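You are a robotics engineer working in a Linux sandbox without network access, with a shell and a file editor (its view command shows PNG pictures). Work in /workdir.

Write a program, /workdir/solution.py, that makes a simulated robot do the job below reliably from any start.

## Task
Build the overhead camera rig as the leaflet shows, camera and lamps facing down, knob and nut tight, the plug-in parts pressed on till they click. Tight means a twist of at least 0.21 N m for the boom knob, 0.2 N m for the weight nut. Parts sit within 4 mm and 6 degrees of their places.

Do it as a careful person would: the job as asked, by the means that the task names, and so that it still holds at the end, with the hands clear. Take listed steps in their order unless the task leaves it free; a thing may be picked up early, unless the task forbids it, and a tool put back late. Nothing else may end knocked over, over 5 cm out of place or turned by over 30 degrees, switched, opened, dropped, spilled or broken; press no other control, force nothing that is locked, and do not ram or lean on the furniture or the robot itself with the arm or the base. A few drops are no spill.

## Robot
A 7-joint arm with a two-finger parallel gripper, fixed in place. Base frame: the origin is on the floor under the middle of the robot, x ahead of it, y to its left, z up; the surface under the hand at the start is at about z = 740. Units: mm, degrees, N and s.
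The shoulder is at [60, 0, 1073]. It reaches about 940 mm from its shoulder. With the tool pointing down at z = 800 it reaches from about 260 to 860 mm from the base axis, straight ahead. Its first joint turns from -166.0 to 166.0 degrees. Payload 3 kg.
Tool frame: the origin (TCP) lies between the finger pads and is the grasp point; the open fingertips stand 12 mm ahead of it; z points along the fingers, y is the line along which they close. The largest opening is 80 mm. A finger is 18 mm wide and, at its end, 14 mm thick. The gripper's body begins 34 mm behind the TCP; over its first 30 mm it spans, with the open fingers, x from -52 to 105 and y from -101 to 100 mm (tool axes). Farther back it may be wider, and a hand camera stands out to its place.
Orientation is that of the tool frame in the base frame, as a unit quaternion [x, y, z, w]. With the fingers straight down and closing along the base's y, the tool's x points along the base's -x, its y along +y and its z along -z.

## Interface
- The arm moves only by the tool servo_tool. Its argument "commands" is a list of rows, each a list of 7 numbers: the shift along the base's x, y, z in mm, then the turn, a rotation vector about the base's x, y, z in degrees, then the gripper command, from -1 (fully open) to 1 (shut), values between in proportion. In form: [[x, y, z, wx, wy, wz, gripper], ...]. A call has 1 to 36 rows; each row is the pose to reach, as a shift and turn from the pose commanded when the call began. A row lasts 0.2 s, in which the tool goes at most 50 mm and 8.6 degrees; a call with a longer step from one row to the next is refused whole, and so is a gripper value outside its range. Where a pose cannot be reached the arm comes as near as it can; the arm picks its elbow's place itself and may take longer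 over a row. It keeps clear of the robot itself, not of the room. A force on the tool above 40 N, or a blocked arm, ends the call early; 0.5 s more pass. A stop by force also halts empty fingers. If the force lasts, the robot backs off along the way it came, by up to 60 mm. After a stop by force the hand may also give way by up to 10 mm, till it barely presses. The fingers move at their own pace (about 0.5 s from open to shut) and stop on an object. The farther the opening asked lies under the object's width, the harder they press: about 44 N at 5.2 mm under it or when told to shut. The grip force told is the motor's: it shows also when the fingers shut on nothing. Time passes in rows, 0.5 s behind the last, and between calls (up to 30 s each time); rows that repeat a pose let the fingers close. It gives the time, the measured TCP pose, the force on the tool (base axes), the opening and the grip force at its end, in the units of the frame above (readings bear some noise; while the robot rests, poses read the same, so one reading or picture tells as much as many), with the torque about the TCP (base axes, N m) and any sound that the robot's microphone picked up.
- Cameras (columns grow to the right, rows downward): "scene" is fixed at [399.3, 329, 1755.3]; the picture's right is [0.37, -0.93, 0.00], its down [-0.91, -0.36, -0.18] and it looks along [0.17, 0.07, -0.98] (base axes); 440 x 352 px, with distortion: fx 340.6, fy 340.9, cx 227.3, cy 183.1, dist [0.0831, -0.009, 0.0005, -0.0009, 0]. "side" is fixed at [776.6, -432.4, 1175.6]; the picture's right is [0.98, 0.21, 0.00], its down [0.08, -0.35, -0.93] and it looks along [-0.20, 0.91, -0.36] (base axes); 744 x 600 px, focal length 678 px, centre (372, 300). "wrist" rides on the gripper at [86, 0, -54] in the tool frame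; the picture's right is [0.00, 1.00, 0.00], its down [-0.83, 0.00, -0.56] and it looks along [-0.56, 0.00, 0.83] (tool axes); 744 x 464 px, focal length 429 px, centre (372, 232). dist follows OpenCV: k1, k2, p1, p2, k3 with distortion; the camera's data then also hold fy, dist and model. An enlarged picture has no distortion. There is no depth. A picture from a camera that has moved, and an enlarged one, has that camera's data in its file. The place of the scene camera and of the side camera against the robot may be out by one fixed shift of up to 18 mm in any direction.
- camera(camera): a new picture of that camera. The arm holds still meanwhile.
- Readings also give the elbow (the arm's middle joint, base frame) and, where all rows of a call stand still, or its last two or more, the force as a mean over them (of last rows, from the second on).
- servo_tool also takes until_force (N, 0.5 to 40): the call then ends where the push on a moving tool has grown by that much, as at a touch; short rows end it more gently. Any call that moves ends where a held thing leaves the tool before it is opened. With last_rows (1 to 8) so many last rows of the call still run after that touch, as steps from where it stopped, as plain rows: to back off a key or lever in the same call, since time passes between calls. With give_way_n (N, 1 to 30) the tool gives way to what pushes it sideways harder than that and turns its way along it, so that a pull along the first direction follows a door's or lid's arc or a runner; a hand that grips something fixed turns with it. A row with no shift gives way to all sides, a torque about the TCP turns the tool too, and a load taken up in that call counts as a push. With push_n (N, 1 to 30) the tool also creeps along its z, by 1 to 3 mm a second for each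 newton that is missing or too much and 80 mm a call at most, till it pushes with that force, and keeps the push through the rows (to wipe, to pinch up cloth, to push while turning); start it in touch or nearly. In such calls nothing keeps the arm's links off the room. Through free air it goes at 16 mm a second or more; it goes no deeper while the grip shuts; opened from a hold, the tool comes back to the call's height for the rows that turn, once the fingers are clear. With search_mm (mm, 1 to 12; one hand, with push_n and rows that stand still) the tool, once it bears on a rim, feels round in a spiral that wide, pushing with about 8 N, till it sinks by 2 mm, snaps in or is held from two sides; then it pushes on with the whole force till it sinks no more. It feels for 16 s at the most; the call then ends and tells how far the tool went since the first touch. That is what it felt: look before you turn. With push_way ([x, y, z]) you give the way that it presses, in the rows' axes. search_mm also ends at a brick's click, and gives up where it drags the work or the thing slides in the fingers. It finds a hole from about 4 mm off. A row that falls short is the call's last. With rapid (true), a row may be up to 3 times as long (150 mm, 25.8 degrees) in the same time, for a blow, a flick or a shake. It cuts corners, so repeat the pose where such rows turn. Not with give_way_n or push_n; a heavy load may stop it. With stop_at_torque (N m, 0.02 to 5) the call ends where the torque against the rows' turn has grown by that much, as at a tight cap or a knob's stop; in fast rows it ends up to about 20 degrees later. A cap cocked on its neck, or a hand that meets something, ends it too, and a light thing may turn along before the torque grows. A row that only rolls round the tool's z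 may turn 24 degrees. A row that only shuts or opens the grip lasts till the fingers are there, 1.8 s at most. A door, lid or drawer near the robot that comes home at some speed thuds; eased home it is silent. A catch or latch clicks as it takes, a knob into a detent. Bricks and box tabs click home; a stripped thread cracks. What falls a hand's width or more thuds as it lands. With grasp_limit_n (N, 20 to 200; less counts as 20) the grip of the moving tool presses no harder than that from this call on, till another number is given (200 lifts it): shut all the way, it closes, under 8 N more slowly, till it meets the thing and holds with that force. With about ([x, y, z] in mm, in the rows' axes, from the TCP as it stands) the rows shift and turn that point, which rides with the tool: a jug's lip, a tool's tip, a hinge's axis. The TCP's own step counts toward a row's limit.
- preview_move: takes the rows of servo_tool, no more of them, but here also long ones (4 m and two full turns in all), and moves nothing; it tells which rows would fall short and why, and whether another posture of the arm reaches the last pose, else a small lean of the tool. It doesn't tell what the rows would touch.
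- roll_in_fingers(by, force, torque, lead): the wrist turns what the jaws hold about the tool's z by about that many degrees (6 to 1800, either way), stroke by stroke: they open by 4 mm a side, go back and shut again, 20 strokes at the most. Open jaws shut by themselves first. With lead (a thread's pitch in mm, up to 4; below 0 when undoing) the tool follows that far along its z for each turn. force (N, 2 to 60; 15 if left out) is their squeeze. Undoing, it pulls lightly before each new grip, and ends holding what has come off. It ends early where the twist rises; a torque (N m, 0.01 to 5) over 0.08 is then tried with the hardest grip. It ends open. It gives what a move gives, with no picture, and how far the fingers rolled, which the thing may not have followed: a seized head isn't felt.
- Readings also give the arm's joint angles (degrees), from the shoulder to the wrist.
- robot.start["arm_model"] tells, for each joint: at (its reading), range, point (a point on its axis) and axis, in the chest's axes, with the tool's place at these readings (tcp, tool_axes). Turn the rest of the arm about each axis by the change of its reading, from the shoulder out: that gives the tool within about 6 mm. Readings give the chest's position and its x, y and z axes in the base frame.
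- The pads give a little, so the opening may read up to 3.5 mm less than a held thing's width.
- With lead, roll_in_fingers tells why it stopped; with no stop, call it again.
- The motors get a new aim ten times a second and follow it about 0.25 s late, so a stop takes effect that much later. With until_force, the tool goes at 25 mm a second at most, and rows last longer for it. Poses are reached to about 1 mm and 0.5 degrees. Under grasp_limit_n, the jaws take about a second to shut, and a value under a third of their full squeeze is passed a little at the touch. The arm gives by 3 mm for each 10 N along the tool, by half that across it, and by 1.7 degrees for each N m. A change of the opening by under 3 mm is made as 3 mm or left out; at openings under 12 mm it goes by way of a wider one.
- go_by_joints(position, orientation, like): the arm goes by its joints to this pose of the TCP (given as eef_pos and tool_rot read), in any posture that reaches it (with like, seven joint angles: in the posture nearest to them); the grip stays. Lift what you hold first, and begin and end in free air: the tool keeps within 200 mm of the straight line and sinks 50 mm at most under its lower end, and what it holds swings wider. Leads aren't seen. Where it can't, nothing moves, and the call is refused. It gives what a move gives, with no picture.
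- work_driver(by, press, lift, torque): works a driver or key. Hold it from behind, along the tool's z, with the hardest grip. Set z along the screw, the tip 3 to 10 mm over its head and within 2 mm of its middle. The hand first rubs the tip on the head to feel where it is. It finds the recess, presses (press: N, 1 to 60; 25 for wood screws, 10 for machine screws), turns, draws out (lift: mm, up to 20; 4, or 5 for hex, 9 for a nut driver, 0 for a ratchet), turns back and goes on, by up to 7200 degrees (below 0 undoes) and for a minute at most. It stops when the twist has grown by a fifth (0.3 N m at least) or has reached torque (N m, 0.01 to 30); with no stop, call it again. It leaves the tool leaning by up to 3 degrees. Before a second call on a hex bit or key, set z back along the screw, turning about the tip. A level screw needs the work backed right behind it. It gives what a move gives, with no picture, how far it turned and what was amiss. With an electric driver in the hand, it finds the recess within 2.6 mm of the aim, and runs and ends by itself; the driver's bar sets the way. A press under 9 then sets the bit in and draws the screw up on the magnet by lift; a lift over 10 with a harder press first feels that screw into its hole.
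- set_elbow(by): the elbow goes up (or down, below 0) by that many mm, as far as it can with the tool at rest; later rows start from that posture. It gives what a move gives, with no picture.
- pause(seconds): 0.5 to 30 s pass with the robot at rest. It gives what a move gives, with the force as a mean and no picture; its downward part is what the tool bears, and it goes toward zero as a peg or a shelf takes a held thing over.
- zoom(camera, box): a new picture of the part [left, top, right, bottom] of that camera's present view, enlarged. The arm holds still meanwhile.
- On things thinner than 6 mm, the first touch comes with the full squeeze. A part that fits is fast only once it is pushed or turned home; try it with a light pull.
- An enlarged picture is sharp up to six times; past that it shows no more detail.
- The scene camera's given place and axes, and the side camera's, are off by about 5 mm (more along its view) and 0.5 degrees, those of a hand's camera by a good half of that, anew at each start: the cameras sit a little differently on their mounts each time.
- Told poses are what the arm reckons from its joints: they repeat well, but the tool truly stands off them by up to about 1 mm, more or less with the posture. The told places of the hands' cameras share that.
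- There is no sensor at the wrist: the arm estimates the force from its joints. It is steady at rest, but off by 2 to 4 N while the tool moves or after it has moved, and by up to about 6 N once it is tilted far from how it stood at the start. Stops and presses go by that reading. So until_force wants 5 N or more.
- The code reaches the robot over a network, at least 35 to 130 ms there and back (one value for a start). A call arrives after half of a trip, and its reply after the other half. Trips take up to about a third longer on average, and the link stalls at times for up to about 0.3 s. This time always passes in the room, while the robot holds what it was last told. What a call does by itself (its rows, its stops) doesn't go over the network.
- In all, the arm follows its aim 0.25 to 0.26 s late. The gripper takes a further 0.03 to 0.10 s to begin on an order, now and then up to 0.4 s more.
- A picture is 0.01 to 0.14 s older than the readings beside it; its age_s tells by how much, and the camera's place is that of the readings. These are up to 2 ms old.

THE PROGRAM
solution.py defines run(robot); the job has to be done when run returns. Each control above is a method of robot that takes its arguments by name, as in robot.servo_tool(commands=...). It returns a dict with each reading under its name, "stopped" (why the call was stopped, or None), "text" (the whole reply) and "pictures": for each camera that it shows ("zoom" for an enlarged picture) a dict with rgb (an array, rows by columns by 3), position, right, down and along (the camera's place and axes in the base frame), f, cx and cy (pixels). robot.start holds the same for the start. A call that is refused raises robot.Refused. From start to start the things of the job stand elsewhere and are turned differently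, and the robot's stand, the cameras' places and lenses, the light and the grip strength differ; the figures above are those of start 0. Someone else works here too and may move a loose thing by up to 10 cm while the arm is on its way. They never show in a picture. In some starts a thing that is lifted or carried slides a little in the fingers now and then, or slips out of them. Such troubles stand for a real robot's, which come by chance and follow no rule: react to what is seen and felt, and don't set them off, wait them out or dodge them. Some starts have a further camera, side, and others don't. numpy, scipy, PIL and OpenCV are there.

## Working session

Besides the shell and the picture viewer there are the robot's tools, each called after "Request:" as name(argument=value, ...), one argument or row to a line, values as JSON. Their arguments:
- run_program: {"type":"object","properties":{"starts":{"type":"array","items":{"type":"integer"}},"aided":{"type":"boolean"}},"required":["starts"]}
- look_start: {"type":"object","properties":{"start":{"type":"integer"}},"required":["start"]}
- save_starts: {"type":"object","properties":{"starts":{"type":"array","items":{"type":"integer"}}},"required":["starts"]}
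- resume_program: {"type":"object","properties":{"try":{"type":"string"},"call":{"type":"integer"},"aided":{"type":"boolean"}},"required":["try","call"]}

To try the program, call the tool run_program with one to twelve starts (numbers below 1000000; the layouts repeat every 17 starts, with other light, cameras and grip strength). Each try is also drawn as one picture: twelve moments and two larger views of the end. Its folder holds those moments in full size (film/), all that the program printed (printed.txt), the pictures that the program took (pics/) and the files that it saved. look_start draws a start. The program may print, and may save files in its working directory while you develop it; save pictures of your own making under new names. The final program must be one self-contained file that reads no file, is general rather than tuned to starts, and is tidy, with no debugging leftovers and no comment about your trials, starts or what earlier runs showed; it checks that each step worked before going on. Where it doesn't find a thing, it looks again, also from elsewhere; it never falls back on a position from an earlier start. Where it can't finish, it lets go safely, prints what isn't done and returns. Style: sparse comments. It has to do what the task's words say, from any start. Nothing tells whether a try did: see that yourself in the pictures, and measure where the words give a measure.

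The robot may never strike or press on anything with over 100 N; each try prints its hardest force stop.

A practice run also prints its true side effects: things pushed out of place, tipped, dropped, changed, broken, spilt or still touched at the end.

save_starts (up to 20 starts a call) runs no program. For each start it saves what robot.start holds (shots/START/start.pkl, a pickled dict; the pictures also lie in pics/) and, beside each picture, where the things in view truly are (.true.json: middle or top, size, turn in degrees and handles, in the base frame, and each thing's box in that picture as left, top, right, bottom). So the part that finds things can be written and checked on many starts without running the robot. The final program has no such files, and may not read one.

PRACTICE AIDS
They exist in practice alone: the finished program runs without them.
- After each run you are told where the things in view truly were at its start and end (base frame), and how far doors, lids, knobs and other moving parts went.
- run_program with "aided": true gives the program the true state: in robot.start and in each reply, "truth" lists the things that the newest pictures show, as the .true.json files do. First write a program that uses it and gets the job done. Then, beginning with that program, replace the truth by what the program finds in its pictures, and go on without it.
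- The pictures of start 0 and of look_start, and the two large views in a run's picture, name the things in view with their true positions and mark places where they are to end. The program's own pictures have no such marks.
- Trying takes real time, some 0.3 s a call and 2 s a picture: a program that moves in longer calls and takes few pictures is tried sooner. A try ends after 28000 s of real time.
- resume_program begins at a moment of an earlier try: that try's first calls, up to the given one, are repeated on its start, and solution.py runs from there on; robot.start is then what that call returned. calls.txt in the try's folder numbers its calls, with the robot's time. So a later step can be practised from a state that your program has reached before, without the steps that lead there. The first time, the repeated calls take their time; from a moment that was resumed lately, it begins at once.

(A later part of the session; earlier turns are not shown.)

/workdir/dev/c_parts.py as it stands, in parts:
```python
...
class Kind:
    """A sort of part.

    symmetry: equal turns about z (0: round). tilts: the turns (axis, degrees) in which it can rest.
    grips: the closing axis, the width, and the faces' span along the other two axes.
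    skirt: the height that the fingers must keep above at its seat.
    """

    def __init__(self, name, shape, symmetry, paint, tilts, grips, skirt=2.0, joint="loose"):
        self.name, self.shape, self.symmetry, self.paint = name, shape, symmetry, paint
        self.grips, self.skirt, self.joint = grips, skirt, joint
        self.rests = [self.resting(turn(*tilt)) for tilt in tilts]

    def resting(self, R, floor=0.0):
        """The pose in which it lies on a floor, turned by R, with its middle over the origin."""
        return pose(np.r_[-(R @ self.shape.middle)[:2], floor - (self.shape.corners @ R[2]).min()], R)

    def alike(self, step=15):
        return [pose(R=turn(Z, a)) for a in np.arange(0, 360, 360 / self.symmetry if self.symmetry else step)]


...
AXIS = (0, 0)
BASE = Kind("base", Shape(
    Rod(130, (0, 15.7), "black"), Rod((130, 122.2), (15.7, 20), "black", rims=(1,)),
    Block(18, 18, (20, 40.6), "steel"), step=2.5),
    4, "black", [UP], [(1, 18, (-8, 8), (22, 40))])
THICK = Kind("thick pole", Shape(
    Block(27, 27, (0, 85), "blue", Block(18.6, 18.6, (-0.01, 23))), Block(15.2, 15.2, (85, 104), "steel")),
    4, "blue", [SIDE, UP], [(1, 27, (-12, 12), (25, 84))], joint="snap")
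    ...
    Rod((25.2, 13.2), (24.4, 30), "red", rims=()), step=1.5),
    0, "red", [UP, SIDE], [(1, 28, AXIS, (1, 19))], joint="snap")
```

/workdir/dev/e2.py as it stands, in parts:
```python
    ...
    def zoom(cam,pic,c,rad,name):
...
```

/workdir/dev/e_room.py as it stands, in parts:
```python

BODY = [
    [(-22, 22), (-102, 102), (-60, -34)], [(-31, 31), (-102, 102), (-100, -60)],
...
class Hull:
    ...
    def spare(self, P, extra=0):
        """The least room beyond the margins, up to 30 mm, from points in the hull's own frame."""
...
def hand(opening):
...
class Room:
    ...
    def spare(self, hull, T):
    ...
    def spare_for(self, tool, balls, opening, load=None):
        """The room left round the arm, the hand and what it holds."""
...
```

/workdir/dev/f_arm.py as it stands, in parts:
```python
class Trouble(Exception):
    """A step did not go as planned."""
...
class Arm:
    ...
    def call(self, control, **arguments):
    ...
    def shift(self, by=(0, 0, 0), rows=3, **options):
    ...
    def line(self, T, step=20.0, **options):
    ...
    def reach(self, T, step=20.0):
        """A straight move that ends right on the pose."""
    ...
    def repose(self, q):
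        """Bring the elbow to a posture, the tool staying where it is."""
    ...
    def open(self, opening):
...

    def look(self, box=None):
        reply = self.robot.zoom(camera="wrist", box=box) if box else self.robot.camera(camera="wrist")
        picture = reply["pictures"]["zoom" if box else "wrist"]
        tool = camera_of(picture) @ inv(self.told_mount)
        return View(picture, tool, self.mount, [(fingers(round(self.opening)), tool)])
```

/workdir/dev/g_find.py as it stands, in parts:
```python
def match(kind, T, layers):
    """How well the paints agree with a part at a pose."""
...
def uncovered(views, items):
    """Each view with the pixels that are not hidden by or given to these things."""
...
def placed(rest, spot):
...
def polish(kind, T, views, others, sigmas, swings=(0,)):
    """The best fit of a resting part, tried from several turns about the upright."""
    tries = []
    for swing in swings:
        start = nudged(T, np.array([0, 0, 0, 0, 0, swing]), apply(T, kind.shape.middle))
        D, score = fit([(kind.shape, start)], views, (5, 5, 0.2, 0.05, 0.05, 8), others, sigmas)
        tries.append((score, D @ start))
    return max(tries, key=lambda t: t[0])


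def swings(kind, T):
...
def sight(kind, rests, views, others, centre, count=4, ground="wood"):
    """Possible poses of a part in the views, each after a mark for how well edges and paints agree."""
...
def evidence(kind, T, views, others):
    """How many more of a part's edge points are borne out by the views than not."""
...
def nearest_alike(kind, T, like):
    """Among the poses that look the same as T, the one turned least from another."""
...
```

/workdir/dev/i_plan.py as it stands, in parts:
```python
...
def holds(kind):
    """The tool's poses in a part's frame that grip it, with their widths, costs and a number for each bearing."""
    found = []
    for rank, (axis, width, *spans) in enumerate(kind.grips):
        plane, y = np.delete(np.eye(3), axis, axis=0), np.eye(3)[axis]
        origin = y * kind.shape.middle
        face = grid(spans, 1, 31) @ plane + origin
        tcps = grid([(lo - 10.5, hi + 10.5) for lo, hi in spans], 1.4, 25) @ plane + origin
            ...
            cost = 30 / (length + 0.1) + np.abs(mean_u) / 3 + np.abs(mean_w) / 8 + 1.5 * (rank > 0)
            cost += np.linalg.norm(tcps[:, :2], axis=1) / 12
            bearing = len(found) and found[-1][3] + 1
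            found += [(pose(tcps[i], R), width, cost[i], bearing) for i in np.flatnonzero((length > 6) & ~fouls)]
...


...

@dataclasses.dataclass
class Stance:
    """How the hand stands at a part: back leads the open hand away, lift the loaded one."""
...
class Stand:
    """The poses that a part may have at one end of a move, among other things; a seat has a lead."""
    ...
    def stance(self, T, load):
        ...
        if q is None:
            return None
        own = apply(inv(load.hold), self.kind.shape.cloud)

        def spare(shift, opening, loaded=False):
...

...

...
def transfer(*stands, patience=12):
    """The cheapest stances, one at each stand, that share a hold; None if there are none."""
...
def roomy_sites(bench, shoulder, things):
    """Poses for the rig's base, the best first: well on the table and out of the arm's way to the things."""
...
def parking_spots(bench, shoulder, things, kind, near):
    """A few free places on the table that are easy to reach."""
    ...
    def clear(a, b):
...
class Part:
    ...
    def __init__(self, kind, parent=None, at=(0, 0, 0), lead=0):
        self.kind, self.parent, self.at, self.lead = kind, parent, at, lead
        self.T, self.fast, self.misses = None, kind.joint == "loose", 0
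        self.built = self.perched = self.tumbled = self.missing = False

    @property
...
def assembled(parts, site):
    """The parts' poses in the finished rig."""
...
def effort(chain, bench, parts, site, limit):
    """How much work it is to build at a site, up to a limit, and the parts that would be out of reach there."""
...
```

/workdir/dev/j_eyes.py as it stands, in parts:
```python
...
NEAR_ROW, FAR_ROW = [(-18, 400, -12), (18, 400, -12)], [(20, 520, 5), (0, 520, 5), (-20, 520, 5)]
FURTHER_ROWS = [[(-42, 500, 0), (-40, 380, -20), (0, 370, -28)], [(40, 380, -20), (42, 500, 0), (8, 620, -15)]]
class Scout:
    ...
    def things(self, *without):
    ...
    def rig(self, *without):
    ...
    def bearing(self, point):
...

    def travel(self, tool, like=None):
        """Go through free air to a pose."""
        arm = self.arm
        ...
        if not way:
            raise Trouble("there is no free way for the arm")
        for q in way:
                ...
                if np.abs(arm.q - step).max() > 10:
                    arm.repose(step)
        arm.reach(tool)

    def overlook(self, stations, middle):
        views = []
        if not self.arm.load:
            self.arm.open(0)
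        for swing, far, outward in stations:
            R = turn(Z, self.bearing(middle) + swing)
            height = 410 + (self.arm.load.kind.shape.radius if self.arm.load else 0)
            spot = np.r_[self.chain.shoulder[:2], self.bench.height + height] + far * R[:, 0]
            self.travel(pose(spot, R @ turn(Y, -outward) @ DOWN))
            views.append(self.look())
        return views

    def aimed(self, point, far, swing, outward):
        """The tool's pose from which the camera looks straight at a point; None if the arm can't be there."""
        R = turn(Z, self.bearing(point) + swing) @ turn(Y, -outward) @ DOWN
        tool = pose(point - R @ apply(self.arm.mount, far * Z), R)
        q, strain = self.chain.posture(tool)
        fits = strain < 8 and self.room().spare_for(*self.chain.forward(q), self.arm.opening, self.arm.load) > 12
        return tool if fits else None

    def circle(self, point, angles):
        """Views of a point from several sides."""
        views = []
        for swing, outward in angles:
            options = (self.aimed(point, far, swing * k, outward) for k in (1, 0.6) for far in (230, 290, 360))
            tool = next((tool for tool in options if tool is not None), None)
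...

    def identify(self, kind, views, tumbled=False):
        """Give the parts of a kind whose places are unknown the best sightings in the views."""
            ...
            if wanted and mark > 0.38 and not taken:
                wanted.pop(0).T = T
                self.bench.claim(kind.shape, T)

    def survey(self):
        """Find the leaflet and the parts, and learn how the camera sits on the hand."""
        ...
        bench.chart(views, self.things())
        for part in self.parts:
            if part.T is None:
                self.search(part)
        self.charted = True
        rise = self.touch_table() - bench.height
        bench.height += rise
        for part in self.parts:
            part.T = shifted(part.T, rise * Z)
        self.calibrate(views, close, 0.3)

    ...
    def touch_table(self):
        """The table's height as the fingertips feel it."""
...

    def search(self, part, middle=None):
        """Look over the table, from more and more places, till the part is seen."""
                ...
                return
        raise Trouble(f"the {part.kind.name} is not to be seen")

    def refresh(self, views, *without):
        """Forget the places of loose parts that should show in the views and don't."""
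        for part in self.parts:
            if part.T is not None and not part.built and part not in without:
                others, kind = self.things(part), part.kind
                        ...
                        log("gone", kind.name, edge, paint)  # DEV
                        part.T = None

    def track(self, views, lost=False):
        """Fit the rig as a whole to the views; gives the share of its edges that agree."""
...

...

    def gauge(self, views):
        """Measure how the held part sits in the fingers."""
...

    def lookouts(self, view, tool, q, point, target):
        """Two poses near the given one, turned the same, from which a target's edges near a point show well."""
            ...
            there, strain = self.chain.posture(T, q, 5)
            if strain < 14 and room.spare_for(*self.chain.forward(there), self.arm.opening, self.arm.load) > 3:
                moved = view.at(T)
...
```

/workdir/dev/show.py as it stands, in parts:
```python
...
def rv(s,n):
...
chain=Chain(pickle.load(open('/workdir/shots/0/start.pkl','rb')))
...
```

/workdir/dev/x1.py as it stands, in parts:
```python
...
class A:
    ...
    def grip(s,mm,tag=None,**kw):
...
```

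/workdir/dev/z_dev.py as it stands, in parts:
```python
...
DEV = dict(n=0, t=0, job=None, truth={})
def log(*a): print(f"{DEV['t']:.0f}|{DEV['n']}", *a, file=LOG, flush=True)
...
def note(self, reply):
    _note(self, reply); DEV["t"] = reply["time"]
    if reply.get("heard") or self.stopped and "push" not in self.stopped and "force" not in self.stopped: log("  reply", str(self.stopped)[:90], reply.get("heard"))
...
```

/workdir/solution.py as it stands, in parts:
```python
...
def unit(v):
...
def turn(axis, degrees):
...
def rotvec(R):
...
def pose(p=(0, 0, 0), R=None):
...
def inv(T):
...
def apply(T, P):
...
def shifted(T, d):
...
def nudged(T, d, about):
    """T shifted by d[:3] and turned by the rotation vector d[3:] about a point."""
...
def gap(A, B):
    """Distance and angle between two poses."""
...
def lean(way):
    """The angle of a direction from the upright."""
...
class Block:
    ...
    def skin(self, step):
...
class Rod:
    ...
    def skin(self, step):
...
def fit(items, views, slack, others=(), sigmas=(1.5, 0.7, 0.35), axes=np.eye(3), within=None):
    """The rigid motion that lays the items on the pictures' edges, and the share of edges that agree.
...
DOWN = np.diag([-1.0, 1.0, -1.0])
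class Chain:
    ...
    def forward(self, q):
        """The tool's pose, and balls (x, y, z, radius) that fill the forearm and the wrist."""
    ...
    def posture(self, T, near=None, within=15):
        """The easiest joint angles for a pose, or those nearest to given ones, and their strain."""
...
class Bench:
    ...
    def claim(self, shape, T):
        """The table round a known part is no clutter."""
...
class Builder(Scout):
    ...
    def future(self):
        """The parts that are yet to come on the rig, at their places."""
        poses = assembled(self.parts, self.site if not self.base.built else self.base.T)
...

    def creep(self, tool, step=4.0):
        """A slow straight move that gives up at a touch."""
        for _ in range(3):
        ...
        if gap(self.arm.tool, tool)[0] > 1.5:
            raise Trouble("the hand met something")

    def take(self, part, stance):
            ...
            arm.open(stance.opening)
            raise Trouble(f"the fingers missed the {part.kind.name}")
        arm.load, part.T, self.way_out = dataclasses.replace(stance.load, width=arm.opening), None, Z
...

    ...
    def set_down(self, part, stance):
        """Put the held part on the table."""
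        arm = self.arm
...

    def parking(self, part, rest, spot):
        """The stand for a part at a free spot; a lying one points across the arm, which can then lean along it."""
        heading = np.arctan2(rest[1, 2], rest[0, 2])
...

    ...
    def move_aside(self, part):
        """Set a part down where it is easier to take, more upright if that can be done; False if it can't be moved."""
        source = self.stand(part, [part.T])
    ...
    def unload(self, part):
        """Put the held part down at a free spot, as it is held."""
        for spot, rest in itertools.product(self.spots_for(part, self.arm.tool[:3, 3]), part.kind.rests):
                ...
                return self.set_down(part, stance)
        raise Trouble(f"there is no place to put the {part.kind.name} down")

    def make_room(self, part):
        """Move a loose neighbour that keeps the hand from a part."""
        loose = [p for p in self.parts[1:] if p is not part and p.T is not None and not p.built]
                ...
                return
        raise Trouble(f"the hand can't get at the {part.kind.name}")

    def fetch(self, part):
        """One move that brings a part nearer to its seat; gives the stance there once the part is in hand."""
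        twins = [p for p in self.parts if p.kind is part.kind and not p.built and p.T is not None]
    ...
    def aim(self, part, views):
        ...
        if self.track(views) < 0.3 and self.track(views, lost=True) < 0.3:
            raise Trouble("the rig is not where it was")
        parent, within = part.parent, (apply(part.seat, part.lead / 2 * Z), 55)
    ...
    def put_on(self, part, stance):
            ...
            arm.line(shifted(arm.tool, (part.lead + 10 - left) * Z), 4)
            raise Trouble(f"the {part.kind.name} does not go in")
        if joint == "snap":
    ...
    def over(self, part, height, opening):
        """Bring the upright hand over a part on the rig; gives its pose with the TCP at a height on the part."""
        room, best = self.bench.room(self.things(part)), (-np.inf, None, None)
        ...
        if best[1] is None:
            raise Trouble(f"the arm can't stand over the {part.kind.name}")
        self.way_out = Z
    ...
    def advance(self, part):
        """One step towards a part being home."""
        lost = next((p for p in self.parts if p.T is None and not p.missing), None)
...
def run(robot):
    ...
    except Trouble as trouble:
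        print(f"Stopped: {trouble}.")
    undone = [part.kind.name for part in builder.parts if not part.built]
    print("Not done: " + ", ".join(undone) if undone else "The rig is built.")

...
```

View /tmp/m.png

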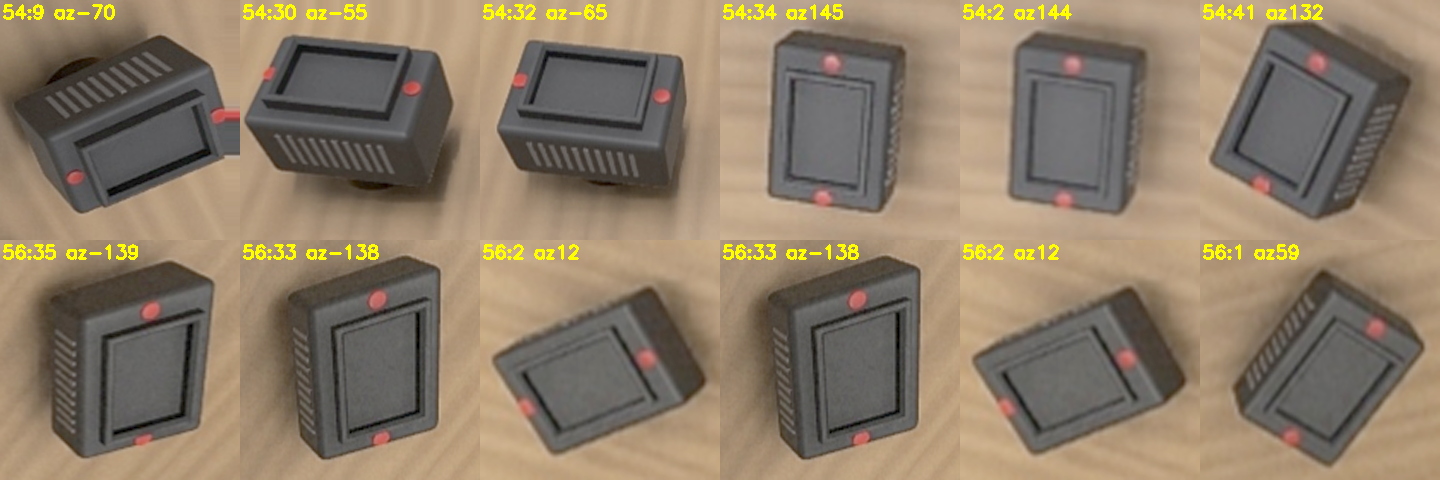

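```bash
cd /workdir/dev; python3 - <<'E'
import re
def sub(f,a,b,n=1):
    s=open(f).read(); assert s.count(a)>=1,(f,a); open(f,'w').write(s.replace(a,b) if n==0 else s.replace(a,b,n))
sub('c_parts.py',"        self.rests = [self.resting(turn(*tilt)) for tilt in tilts]\n","        self.rests = [self.resting(turn(*tilt)) for tilt in tilts]\n        self.core = shape.skin[shape.paints == paint, :3].mean(axis=0)\n")
sub('g_find.py',"apply(T, kind.shape.middle))\n        D, score","apply(T, kind.core))\n        D, score")
sub('i_plan.py',"            cost += np.linalg.norm(tcps[:, :2], axis=1) / 12\n","            cost += np.linalg.norm(tcps[:, :2], axis=1) / 12 + 3 * (R[2] @ unit(EYE) > 0.9)\n")
sub('e_room.py',"BODY = [","EYE = np.array([86.0, 0, -54])\nBODY = [")
sub('i_plan.py',"""        own = apply(inv(load.hold), self.kind.shape.cloud)
""","""        if self.lead and self.kind.joint == "screw":
            if min(self.room.spare(hand(int(load.width) + 8), tool @ S) for S in self.kind.alike(30)) < -2:
                return None
        own = apply(inv(load.hold), self.kind.shape.cloud)
""")
sub('i_plan.py',"""        self.T, self.fast, self.misses = None, kind.joint == "loose", 0
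        self.built = self.perched = self.tumbled = self.missing = False
""","""        self.T, self.last, self.fast, self.misses = None, None, kind.joint == "loose", 0
        self.built = self.perched = self.tumbled = self.missing = self.blocked = False

    def lose(self, near):
        self.T, self.last, self.built, self.perched = None, near.copy(), False, False
""")
# eyes
sub('j_eyes.py',"""    def travel(self, tool, like=None):
        \"\"\"Go through free air to a pose.\"\"\"""","""    def travel(self, tool, like=None):
        \"\"\"Go through free air to a pose, or close to it.\"\"\"""")
sub('j_eyes.py',"""                    arm.repose(step)
        arm.reach(tool)
""","""                    arm.repose(step)
        if max(gap(arm.tool, tool)) > 1.5:
            log("travel off", np.round(gap(arm.tool, tool), 1), arm.q, goal, DEV["text"])  # DEV
            arm.line(tool)

    def look_from(self, tools, like=None):
        \"\"\"Views from those of the poses that the arm gets to.\"\"\"
        views = []
        for tool in tools:
            try:
                self.travel(tool, like)
            except NoWay:
                continue
            views.append(self.look())
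        return views
""")
sub('j_eyes.py','raise Trouble("there is no free way for the arm")','raise NoWay("there is no free way for the arm")')
sub('f_arm.py','''@dataclasses.dataclass
class Load''','''class NoWay(Trouble):
    """A move was not begun."""


@dataclasses.dataclass
class Load''')
s=open('j_eyes.py').read()
a=s.index("    def overlook("); b=s.index("    def identify(")
s=s[:a]+'''    def overlook(self, stations, middle):
        tools = []
        if not self.arm.load:
            self.arm.open(0)
        for swing, far, outward in stations:
            R = turn(Z, self.bearing(middle) + swing)
            height = 410 + (self.arm.load.kind.shape.radius if self.arm.load else 0)
            spot = np.r_[self.chain.shoulder[:2], self.bench.height + height] + far * R[:, 0]
            tools.append(pose(spot, R @ turn(Y, -outward) @ DOWN))
        return self.look_from(tools)

    def circle(self, point, angles, distances=(230, 290, 360)):
        """Views of a point from several sides, each given by a turn and an outward lean of the hand."""
        room, tools = self.room(), []
        for swing, outward in angles:
            for share, far in itertools.product((1, 0.6), distances):
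                R = turn(Z, self.bearing(point) + swing * share) @ turn(Y, -outward) @ DOWN
                tool = pose(point - R @ apply(self.arm.mount, far * Z), R)
                q, strain = self.chain.posture(tool)
                if strain < 8 and room.spare_for(*self.chain.forward(q), self.arm.opening, self.arm.load) > 12:
                    tools.append(tool)
                    break
        return self.look_from(tools)

'''+s[b:]
s=s.replace("""                wanted.pop(0).T = T
""","""                part = wanted.pop(0)
                part.T, part.tumbled, part.missing = T, tumbled, False
""")
s=s.replace("""        for part in self.parts:
            if part.T is None:
                self.search(part)
        self.charted = True
        rise = self.touch_table() - bench.height
        bench.height += rise
        for part in self.parts:
            part.T = shifted(part.T, rise * Z)
""","""        for part in self.parts:
            if part.T is None and not part.missing:
                self.search(part)
        self.charted = True
        rise = self.touch_table() - bench.height
        bench.height += rise
        for part in self.parts:
            part.T = None if part.T is None else shifted(part.T, rise * Z)
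""")
a=s.index("    def search("); b=s.index("    def refresh(")
s=s[:a]+'''    def search(self, part):
        """Look round a part's last place, then over the whole table, till it is seen."""
        views = []
        for stations in (None, NEAR_ROW + FAR_ROW, *FURTHER_ROWS):
            if stations:
                views += self.overlook(stations, self.bench.centre)
            elif part.last is not None:
                spot = np.r_[part.last[:2], self.bench.height]
                views += self.circle(spot, [(-60, -5), (0, -25), (60, -5)], (330, 400, 470))
            if views:
                self.track(views, 16)
                self.refresh(views)
                for kind in dict.fromkeys(p.kind for p in self.parts if p.T is None):
                    self.identify(kind, views, tumbled=True)
            if part.T is not None:
                return
        for other in self.parts:
            other.missing = other.T is None

    def find_rig(self):
        """Find the base anew, and with it all that is built on it."""
        views, base = self.overlook(NEAR_ROW + FAR_ROW, self.bench.centre), self.base
        others = [p.item for p in self.parts if p.T is not None and not p.built] + self.bench.boards
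        found = sight(BASE, [shifted(BASE.rests[0], self.bench.height * Z)], views, others, self.bench.centre)
        if found:
            self.shift_rig(nearest_alike(BASE, max(found, key=lambda f: f[0])[1], base.T) @ inv(base.T))
        self.track(views, 40)
        self.refresh(views)

    def shift_rig(self, D):
        for part in self.parts:
            if part.built or part.perched:
                part.T = D @ part.T

'''+s[b:]
s=s.replace("""                        part.T = None

""","""                        part.lose(part.T[:3, 3])

""")
s=s.replace("if part.T is not None and not part.built and part not in without:","if part.T is not None and not (part.built or part.perched) and part not in without:")
a=s.index("    def track("); b=s.index("    def gauge(")
s=s[:a]+'''    def track(self, views, doubt=0):
        """Fit the rig, which may have turned by some degrees, to the views; gives the share of edges that agree."""
        fits = []
        for angle in range(-doubt, doubt + 1, 8) if self.rig() else ():
            start = nudged(np.eye(4), np.r_[0, 0, 0, 0, 0, angle], self.base.T[:3, 3])
            sigmas = (6, 3, 1.5, 0.8) if doubt else (2.5, 1.2, 0.6)
            D, score = fit([(s, start @ T) for s, T in self.rig()], views, (3, 3, 0.5, 0.05, 0.05, 2), (), sigmas)
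            fits.append((score - abs(angle) / 1000, D @ start))
        score, D = max(fits, key=lambda f: f[0], default=(0, None))
        if score > 0.3:
            log("track", round(score, 2), np.round(gap(D @ self.base.T, self.base.T), 1))  # DEV
            self.shift_rig(D)
        return score

    def examine(self, part, views):
        """Fit a loose part to close views; if it may have tumbled, try its other ways of resting too."""
        kind, others = part.kind, self.things(part)
        if part.perched:
            D, edge = fit([part.item], views, (2, 2, 2, 3, 3, 4), others, (2, 1, 0.5))
            fits = [(edge, D @ part.T)]
        else:
            turns = (0, -10, 10, 180) if abs(part.T[2, 2]) < 0.7 else (0, -10, 10)
            fits = [polish(kind, part.T, views, others, (3, 1.5, 0.7, 0.4), turns)]
        for rest in kind.rests if part.tumbled and not part.perched else ():
            T = shifted(rest, (*apply(part.T, kind.shape.middle)[:2], apply(part.T, kind.shape.corners)[:, 2].min()))
            fits.append(polish(kind, T, views, others, (3, 1.5, 0.7, 0.4), swings(kind, T)))
        proofs = [evidence(kind, T, views, others) * (1 if k else 1.1) for k, (_, T) in enumerate(fits)]
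        edge, T = fits[np.argmax(proofs)]
        paint = match(kind, T, uncovered(views, others))
        log("examine", kind.name, round(edge, 2), round(paint, 2), np.round(proofs), np.round(gap(T, part.T), 1))  # DEV
        if edge < 0.3 or paint < 0.3:
            part.lose(part.T[:3, 3])
            raise Trouble(f"the {kind.name} is not where it was")
        part.T = T

'''+s[b:]
s=s.replace("if strain < 14 and room.spare_for(*self.chain.forward(there), self.arm.opening, self.arm.load) > 3:","if strain < 12 and room.spare_for(*self.chain.forward(there), self.arm.opening, self.arm.load) > 3:")
open('j_eyes.py','w').write(s)
sub('z_dev.py','DEV["t"] = reply["time"]','DEV["t"] = reply["time"]; DEV["text"] = " ".join(str(reply.get("text", ""))[:330].split())')
E
cat > k_job.py <<'E'


PITCH, TWIST, THREAD = 1.25, 0.4, 7.5


class Handler(Scout):
    """Picks parts up and puts them down."""

    def __init__(self, robot):
        super().__init__(robot)
        self.site, self.carried, self.way_out = None, None, Z

    def future(self):
        """The parts that are yet to come on the rig, at their places."""
        poses = assembled(self.parts, self.base.T if self.base.built else self.site)
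        return [(part.kind.shape, T) for part, T in poses.items() if not part.built]

    def stand(self, part, poses, lead=None, more=()):
        return Stand(self.chain, self.bench, part.kind, poses, [*self.things(part), *more], lead)

    def creep(self, tool, step=4.0):
        """A slow straight move that gives up at a touch."""
        for _ in range(3):
            self.arm.line(tool, step, until_force=7)
            if not self.arm.stopped:
                return self.arm.reach(tool, step)
        if gap(self.arm.tool, tool)[0] > 1.5:
            raise Trouble("the hand met something")

    def take(self, part, stance):
        """Grip and lift a part; False if things turn out to lie otherwise than planned for."""
        arm, planned, known = self.arm, part.T, len(self.things())
        self.way_out = Z
        self.travel(shifted(stance.tool, stance.back), stance.q)
        arm.open(stance.opening)
        views = [self.look()]
        self.examine(part, views)
        self.refresh(views, part)
        far, angle = gap(*(T @ pose(part.kind.shape.middle) for T in (planned, part.T)))
        if far > 4 or angle > 6 or len(self.things()) < known:
            return False
        self.way_out = unit(stance.back)
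        self.creep(shifted(part.T @ inv(planned) @ stance.tool, stance.back * 0.5))
        self.examine(part, views + [self.look()])
        self.creep(part.T @ inv(planned) @ stance.tool)
        arm.open(0)
        log("grip", part.kind.name, stance.load.width, arm.opening, arm.force)  # DEV
        if not -part.kind.give < arm.opening - stance.load.width < 3.5:
            arm.open(stance.opening)
            raise Trouble(f"the fingers missed the {part.kind.name}")
        arm.load, self.carried = dataclasses.replace(stance.load, width=arm.opening), part
        self.gauge([self.look()])
        if part.perched:
            arm.line(shifted(arm.tool, part.lead * Z), 3, until_force=12)
            if arm.stopped:
                self.let_go(part, stance)
                raise Trouble(f"the {part.kind.name} is stuck")
        part.lose(arm.tool[:3, 3])
        self.way_out = Z
        arm.line(shifted(arm.tool, stance.lift * Z), 8)
        return True

    def press(self, goal, force, idle, slant=0 * Z):
        """Go down till the hand bears with a force or there is a click; gives the height left above the goal."""
        arm, touch = self.arm, np.inf
        for _ in range(30):
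            felt, left = arm.force - idle, arm.tool[2, 3] - goal[2, 3]
            if "snap" in arm.sounds or felt[2] > force or left < -4:
                break
            if felt[2] < 4 and 1.5 < left < touch - 3:
                arm.line(shifted(arm.tool, -(left + 0.5) * Z), 1.2, until_force=6)
                touch = arm.tool[2, 3] - goal[2, 3]
            else:
                side = (felt - felt[2] * slant)[:2]
                arm.shift((*(side - side.clip(-3, 3)) * 0.12, -np.clip((force - felt[2]) / 3, 0.8, 2)))
        log("press", force, arm.force - idle, arm.tool[:3, 3] - goal[:3, 3], arm.sounds)  # DEV
        return arm.tool[2, 3] - goal[2, 3]

    def ease(self, idle):
        """Give way till the hand barely bears on anything."""
        for _ in range(4):
            felt = self.arm.force - idle
            if np.linalg.norm(felt) > 5:
                self.arm.shift(felt * (0.12, 0.12, 0.35))

    def let_go(self, part, stance):
        arm = self.arm
        part.T, self.way_out = arm.tool @ inv(arm.load.hold), unit(stance.back)
        arm.open(stance.opening)
        arm.line(shifted(arm.tool, stance.back), 10)

    def set_down(self, part, stance):
        """Put the held part on the table."""
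        arm = self.arm
        self.travel(shifted(stance.T @ arm.load.hold, (stance.lift + 10) * Z), stance.q)
        self.gauge([self.look()])
        goal = stance.T @ arm.load.hold
        arm.reach(shifted(goal, 12 * Z), 6)
        idle, arm.sounds = arm.force, ""
        if self.press(goal, 5 + 20 * (part is self.base), idle) > 8:
            raise Trouble(f"the {part.kind.name} does not get down on the table")
        self.let_go(part, stance)
        part.T, part.blocked, part.tumbled = stance.T, False, abs(stance.T[2, 2]) < 0.7 or part.tumbled
        self.bench.claim(*part.item)
        self.examine(part, [self.look()])

    def parking(self, part, rest, spot):
        """The stand for a part at a free spot; a lying one points across the arm, which can then lean along it."""
        heading = np.arctan2(rest[1, 2], rest[0, 2])
        if abs(rest[2, 2]) < 0.7:
            yaws = np.radians(self.bearing(spot) + np.array([90, -90, 60, -60, 120, -120])) - heading
        else:
            yaws = np.radians(np.arange(0, 360 / part.kind.symmetry, 30) if part.kind.symmetry else [0])
        rest = shifted(rest, self.bench.height * Z)
        more = [] if part is self.base else self.future()
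        return self.stand(part, [placed(rest, (*spot[:2], yaw)) for yaw in yaws], more=more)

    def spots_for(self, part, near):
        return parking_spots(self.bench, self.chain.shoulder, self.things(part) + self.future(), part.kind, near)

    def move_aside(self, part):
        """Set a part down where it is easier to take, more upright if that can be done; False if it can't be moved."""
        source = self.stand(part, [part.T])
        if transfer(source, patience=1):
            rests = [r for r in sorted(part.kind.rests, key=lambda r: -r[2, 2]) if r[2, 2] > part.T[2, 2] - 0.5]
            for rest, spot in itertools.product(rests, self.spots_for(part, part.T[:3, 3])):
                stances = transfer(source, self.parking(part, rest, spot), patience=4)
                if stances:
                    log("aside", part.kind.name, spot, round(rest[2, 2]), [round(s.cost, 1) for s in stances])  # DEV
                    if self.take(part, stances[0]):
                        self.set_down(part, stances[1])
                    return True
        return False

    def unload(self):
        """Put the held part down at a free spot, as it is held."""
        part = self.carried
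        for rest, spot in itertools.product(part.kind.rests, self.spots_for(part, self.arm.tool[:3, 3])):
            stance = self.parking(part, rest, spot).best(self.arm.load)
            if stance:
                return self.set_down(part, stance)
        raise Trouble(f"there is no place to put the {part.kind.name} down")

    def make_room(self, part):
        """Move a loose neighbour that keeps the hand from a part."""
        loose = [p for p in self.parts[1:] if p is not part and p.T is not None and not p.built]
        for other in sorted(loose, key=lambda p: gap(p.T, part.T)[0])[:4]:
            without = Stand(self.chain, self.bench, part.kind, [part.T], self.things(part, other))
            if transfer(without, patience=1) and self.move_aside(other):
                return
        raise Trouble(f"the hand can't get at the {part.kind.name}")


class Builder(Handler):
    """Puts the parts on in their order, checking each."""

    def fetch(self, part):
        """One move that brings a part nearer to its seat; gives the stance there once the part is in hand."""
        twins = [p for p in self.parts if p.kind is part.kind and not p.built and p.T is not None]
        for twin in [part] if part.perched else sorted(twins, key=lambda p: gap(p.T, self.base.T)[0]):
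            stances = transfer(self.stand(twin, [twin.T]), self.stand(twin, [part.seat], part.lead))
            if stances:
                part.T, twin.T, part.tumbled, twin.tumbled = twin.T, part.T, twin.tumbled, part.tumbled
                log("fetch", part.kind.name, [(round(s.cost, 1), round(lean(-s.tool[:3, 2]))) for s in stances], stances[0].load.hold[:3, 3])  # DEV
                return stances[1] if self.take(part, stances[0]) else None
        if not self.move_aside(part):
            self.make_room(part)
        return None

    def aim(self, part, stance):
        """Look at the held part and its seat from close by; gives the seat, turned as the stance has it."""
        arm, parent = self.arm, part.parent
        above = shifted(nearest_alike(part.kind, part.seat, stance.T) @ arm.load.hold, (part.lead + 6) * Z)
        tools = self.lookouts(self.look(), above, stance.q, apply(part.seat, part.lead * Z), parent)
        views = self.look_from(tools, stance.q)
        if not views:
            raise NoWay(f"there is no way to the seat of the {part.kind.name}")
        self.gauge(views)
        if self.track(views) < 0.3 and self.track(views, 16) < 0.3:
            self.find_rig()
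            raise Trouble("the rig is not where it was")
        within = apply(part.seat, part.lead / 2 * Z), 55
        D, score = fit([parent.item], views, (1, 1, 0.4, 0.2, 0.2, 2), self.rig(parent), (1.2, 0.6, 0.3), within=within)
        log("aim", round(score, 2), (D @ part.seat - part.seat)[:3, 3], rotvec(D))  # DEV
        return nearest_alike(part.kind, D @ part.seat if score > 0.3 else part.seat, stance.T)

    def slant(self, part):
        """The sideways share of a push on a part that keeps the rig from tipping."""
        lever = part.seat[:3, 3] - self.base.T[:3, 3]
        return 0.4 * lever * (1, 1, 0) / max(lever[2], 200)

    def insert(self, part, goal, idle):
        """Let the held part into its seat, feeling for the opening if it bears on the rim."""
        arm, rest = self.arm, THREAD if part.kind.joint == "screw" else 0
        for force, feel in ((8, False), (13, False), (10, True))[:2 + (part.misses > 0)]:
            if feel:
                self.ease(idle)
                arm.shift(rows=2, push_n=10, push_way=[0, 0, -1], search_mm=3)
            left = self.press(goal, force, idle)
            if "snap" in arm.sounds or (-4 < left < rest + 2.5 and gap(arm.tool, shifted(goal, left * Z))[0] < 5):
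                return
        self.ease(idle)
        arm.line(shifted(arm.tool, (part.lead + 10 - left) * Z), 4, until_force=15)
        raise Trouble(f"the {part.kind.name} does not go in")

    def put_on(self, part, stance):
        """Bring the held part over its seat, let it in and make it fast."""
        arm, joint = self.arm, part.kind.joint
        seat = self.aim(part, stance)
        self.travel(shifted(seat @ arm.load.hold, (part.lead + 6) * Z), stance.q)
        self.gauge([self.look()])
        goal = seat @ arm.load.hold
        arm.reach(shifted(goal, (part.lead + 3) * Z), 4)
        idle, arm.sounds = arm.force, ""
        self.insert(part, goal, idle)
        if joint == "snap":
            self.press(goal, 31, idle, self.slant(part))
            part.fast = "snap" in arm.sounds
        self.ease(idle)
        part.T, part.perched = shifted(seat, THREAD * Z * (joint == "screw")), True
        if joint == "screw":
            arm.open(stance.opening)
            self.screw_down(part)
        else:
            self.let_go(part, stance)

    def over(self, part, height, opening):
        """Bring the upright hand over a part on the rig; gives its pose with the TCP at a height on the part."""
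        room, best = self.bench.room(self.things(part)), (-np.inf, None, None)
        for yaw in range(0, 360, 15):
            tool = pose(apply(part.T, height * Z), turn(Z, yaw) @ DOWN)
            q, strain = self.chain.posture(tool)
            if strain < 11:
                mark = min(room.spare_for(*self.chain.forward(q), opening), 6) - strain - abs(q[6] - self.arm.q[6]) / 60
                best = max(best, (mark, tool, q), key=lambda b: b[0])
        if best[1] is None:
            raise Trouble(f"the arm can't stand over the {part.kind.name}")
        self.way_out = Z
        self.travel(shifted(best[1], 45 * Z), best[2])
        self.arm.open(opening)
        return best[1]

    def screw_down(self, part):
        """Turn a knob or nut till it is tight; one that went tight before it was down is first undone."""
        arm, lowest = self.arm, part.seat[2, 3] + 15.5
        spot = apply(part.T, 15.5 * Z)
        for by in [-720] * part.fast + [1800, 720, 720, 720, 720]:
            arm.reach(pose(spot, turn(Z, rotvec(arm.tool[:3, :3] @ DOWN)[2]) @ DOWN), 5)
            arm.roll(by, np.sign(by) * PITCH, TWIST * (1 if by > 0 else 2))
            log("roll", arm.stopped, arm.tool[:3, 3] - part.seat[:3, 3], arm.sounds, DEV["text"])  # DEV
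            spot[2] = max(min(arm.tool[2, 3], lowest + THREAD), lowest)
            part.fast = by > 0 and "twist" in str(arm.stopped)
            if by > 0 and arm.stopped:
                break
        arm.open(part.kind.grips[0][1] + 10)
        arm.line(shifted(arm.tool, 60 * Z), 10)

    def push_home(self, part):
        """Press on a plug-in part with the shut fingers, harder than any of them needs."""
        arm = self.arm
        tool = self.over(part, part.kind.shape.size[2] + 12, 0)
        self.creep(shifted(tool, 6 * Z))
        idle, arm.sounds = arm.force, ""
        self.press(tool, 33, idle, self.slant(part))
        part.fast = "snap" in arm.sounds or (arm.force - idle)[2] > 33
        self.ease(idle)
        arm.line(shifted(tool, 50 * Z), 10)

    def judge(self, part, views):
        """Find a part at or just above its seat; it counts as built if it is fast and home."""
        seat, kind, fits = part.seat, part.kind, []
        for up in (0, 4, 8, 14):
            start = shifted(seat, up * Z)
            D, score = fit([(kind.shape, start)], views, (1.5, 1.5, 3, 2, 2, 3), self.rig(part), (2, 1, 0.5))
            fits.append((score - 0.003 * up, D @ start))
        score, T = max(fits, key=lambda f: f[0])
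        paint = match(kind, T, uncovered(views, []))
        off, angle = apply(T, kind.shape.middle) - apply(seat, kind.shape.middle), gap(T, seat)[1]
        log("judge", kind.name, round(score, 2), round(paint, 2), off, round(angle, 1), part.fast)  # DEV
        part.T, part.perched = T, score > 0.35 and paint > 0.3
        home = np.linalg.norm(off) < 3.2 and off[2] < (2.5 if kind.joint == "loose" else 1.5) and angle < 5.5
        part.built = part.perched and part.fast and home
        if part.built:
            part.T = pose((*T[:2, 3], seat[2, 3]), turn(Z, rotvec(T @ inv(seat))[2]) @ seat[:3, :3])

    def inspect(self, part):
        """Look at a part that should be on its seat, from near by and, if that leaves a doubt, from all round."""
        arm, views = self.arm, [self.look()]
        top = apply(part.seat, part.kind.shape.size[2] * Z)
        views += self.look_from(self.lookouts(views[0], arm.tool, arm.q, top, part), arm.q)
        self.track(views)
        self.judge(part, views)
        if not part.perched or (part.fast and not part.built):
            views += self.circle(top, [(-70, 0), (0, -20), (70, 0)], (180, 240, 300))
            self.track(views, 16)
            self.judge(part, views)
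        if not part.perched:
            part.lose(top)
            part.fast = part.kind.joint == "loose"

    def advance(self, part):
        """One step towards a part being home."""
        joint, near = part.kind.joint, part.perched and gap(part.T, part.seat)[0]
        if self.arm.load:
            stance = self.stand(part, [part.seat], part.lead).best(self.arm.load)
            if not stance:
                return self.unload()
            self.put_on(part, stance)
        elif part.perched and joint == "screw" and near < THREAD + 2.5:
            self.over(part, 15.5, part.kind.grips[0][1] + 12)
            self.screw_down(part)
        elif part.perched and joint == "snap" and near < 3.5:
            self.push_home(part)
        elif stance := self.fetch(part):
            self.put_on(part, stance)
        else:
            return None
        return self.inspect(part)

    def regroup(self, part):
        """Get the hand out of whatever it was doing, and see what became of the part."""
        arm, carried = self.arm, self.carried
        if carried and carried.T is None and not arm.load and not carried.missing:
            carried.lose(arm.tool[:3, 3])
            arm.open(min(carried.kind.grips[0][1] + 12, 80))
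        if self.room().spare_for(*self.chain.forward(arm.q), arm.opening, arm.load) < 10:
            arm.line(shifted(arm.tool, 40 * self.way_out), 4, until_force=12)
        if part is carried and part.parent and part.parent.built and not arm.load:
            if part.perched or (part.T is None and np.linalg.norm((part.last - part.seat[:3, 3])[:2]) < 50):
                part.T = part.seat if part.T is None else part.T
                self.inspect(part)

    def persist(self, part, step, done):
        """Repeat a step till it is done, looking for lost parts and recovering from mishaps on the way."""
        searches = 0
        for _ in range(24):
            if done():
                return
            lost = [p for p in self.parts if p.T is None and (p is part or not p.missing)]
            try:
                if self.arm.load and (self.carried is not part or part.misses % 3 == 0 or step != self.advance):
                    self.unload()
                elif lost and not self.arm.load:
                    searches += part.missing
                    self.search(lost[0])
                else:
                    step(part)
            except Trouble as trouble:
                log("TROUBLE", trouble, "|", DEV["text"][:200])  # DEV
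                part.misses += 1
                if part.misses > 8:
                    raise
                with contextlib.suppress(Trouble):
                    self.regroup(part)
            if searches > 0 and part.missing:
                raise Trouble(f"the {part.kind.name} is not to be seen")
        raise Trouble(f"the {part.kind.name} does not get to its place")

    def choose_site(self):
        """Choose where the rig will stand and point, and note the parts that it would put out of reach."""
        best = (np.inf, [], None)
        for S in BASE.alike():
            site = self.base.T @ S
            best = min(best, (*effort(self.chain, self.bench, self.parts, site, best[0]), site), key=lambda b: b[0])
        for site in roomy_sites(self.bench, self.chain.shoulder, self.things(self.base)) if best[0] > 16 else ():
            work, blocked = effort(self.chain, self.bench, self.parts, site, best[0] - 4)
            best = min(best, (work + 4, blocked, site), key=lambda b: b[0])
        log("site", round(best[0], 1), best[2][:3, 3], best[2][:3, 0], gap(best[2], self.base.T)[0], [p.kind.name for p in best[1]])  # DEV
        self.site = best[2]
        for part in best[1]:
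            part.blocked = True

    def place_base(self, base):
        if gap(base.T, self.site)[0] < 15:
            base.T, base.built = nearest_alike(BASE, base.T, self.site), True
            return
        stances = transfer(self.stand(base, [base.T]), self.stand(base, [self.site]))
        if not stances:
            self.site = nearest_alike(BASE, base.T, self.site)
        elif self.take(base, stances[0]):
            self.set_down(base, stances[1])

    def clear_away(self, part):
        part.blocked = self.move_aside(part) and part.blocked

    def review(self):
        """Look the whole rig over for parts that have been knocked off."""
        views = self.circle(apply(self.parts[3].T, (70, 0, 20)), [(-70, 0), (0, -20), (70, 0)], (260, 320, 380))
        self.track(views)
        for part in self.parts[9:] if views else ():
            self.judge(part, views)
            if not part.built:
                self.inspect(part)

    def work(self):
        self.survey()
        self.choose_site()
        self.persist(self.base, self.place_base, lambda: self.base.built)
        for part in self.parts:
            self.persist(part, self.clear_away, lambda: not part.blocked)
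        for _ in range(2):
            for part in self.parts[1:]:
                self.persist(part, self.advance, lambda: part.built)
            self.review()
            if all(part.built for part in self.parts):
                break

    def retire(self):
        """Put down what is held and lift the hand clear."""
        with contextlib.suppress(Trouble):
            if self.arm.load:
                self.unload()
        with contextlib.suppress(Trouble):
            if self.arm.load:
                self.arm.line(shifted(self.arm.tool, (self.bench.height - self.arm.tool[2, 3]) * Z), 4, until_force=6)
                self.arm.open(80)
                self.arm.line(shifted(self.arm.tool, 80 * Z), 10)
            self.overlook(NEAR_ROW[:1], self.bench.centre)


def run(robot):
    builder = Builder(robot)
    try:
        builder.work()
    except Trouble as trouble:
        print(f"Stopped: {trouble}.")
    builder.retire()
    undone = [part.kind.name for part in builder.parts if not part.built]
    print("Not done: " + ", ".join(undone) if undone else "The rig is built.")
E
python3 - <<'E'
def sub(f,a,b):
    s=open(f).read(); assert a in s,(f,a); open(f,'w').write(s.replace(a,b,1))
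sub('f_arm.py','''    def look(self, box=None):
        reply = self.robot.zoom(camera="wrist", box=box) if box else self.robot.camera(camera="wrist")
        picture = reply["pictures"]["zoom" if box else "wrist"]
''','''    def roll(self, by, lead, torque):
        self.call("roll_in_fingers", by=by, force=15, torque=torque, lead=lead)
        self.grip = float(np.clip(1 - self.opening / 40, -1, 1))

    def look(self):
        picture = self.robot.camera(camera="wrist")["pictures"]["wrist"]
''')
sub('c_parts.py','''skirt=2.0, joint="loose"):''','''skirt=2.0, joint="loose", give=4.5):''')
sub('c_parts.py','''self.grips, self.skirt, self.joint = grips, skirt, joint''','''self.grips, self.skirt, self.joint, self.give = grips, skirt, joint, give''')
sub('c_parts.py','''    skirt: the height that the fingers must keep above at its seat.
''','''    skirt: the height that the fingers must keep above at its seat. give: how much narrower it may read in a grip.
''')
sub('c_parts.py','''[(1, 28, AXIS, (1, 19))], joint="snap")''','''[(1, 28, AXIS, (1, 19))], joint="snap", give=16)''')
E
cd ..; sh build.sh a_ b_ c_ d_k e_ f_ g_ h_ i_ j_ k_ z_; python3 -m pyflakes solution.py 2>&1 | head; cat > /tmp/a.py <<'E'
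__name__='x'; exec(open('/workdir/dev/show.py').read())
V=[rv(54,n) for n in range(1,6)]; parts=rv(54,10).parts
o=[p.item for p in parts if p.kind is not THICK]
for m,T in sight(THICK,[shifted(THICK.rests[0],740*Z)],V,o,parts[0].T[:3,3],3): print(m,T[:3,3],T[:3,2])
print(parts[1].T[:3,2]); v=rv(54,10); print(polish(THICK,parts[1].T,[v],o,(3,1.5,.7,.4),(0,-10,10,180)))
E
python3 /tmp/a.py
```

```text
python3.13: No module named pyflakes
0.5342220086783326 [ 814.03 -164.98  752.47] [-1.    0.05  0.  ]
[ 1.   -0.05 -0.  ]
(np.float64(0.857477709872169), array([[   0.  ,   -0.05,   -1.  ,  813.71],
       [   0.  ,   -1.  ,    0.05, -163.73],
       [  -1.  ,   -0.  ,   -0.  ,  753.77],
       [   0.  ,    0.  ,    0.  ,    1.  ]]))
```

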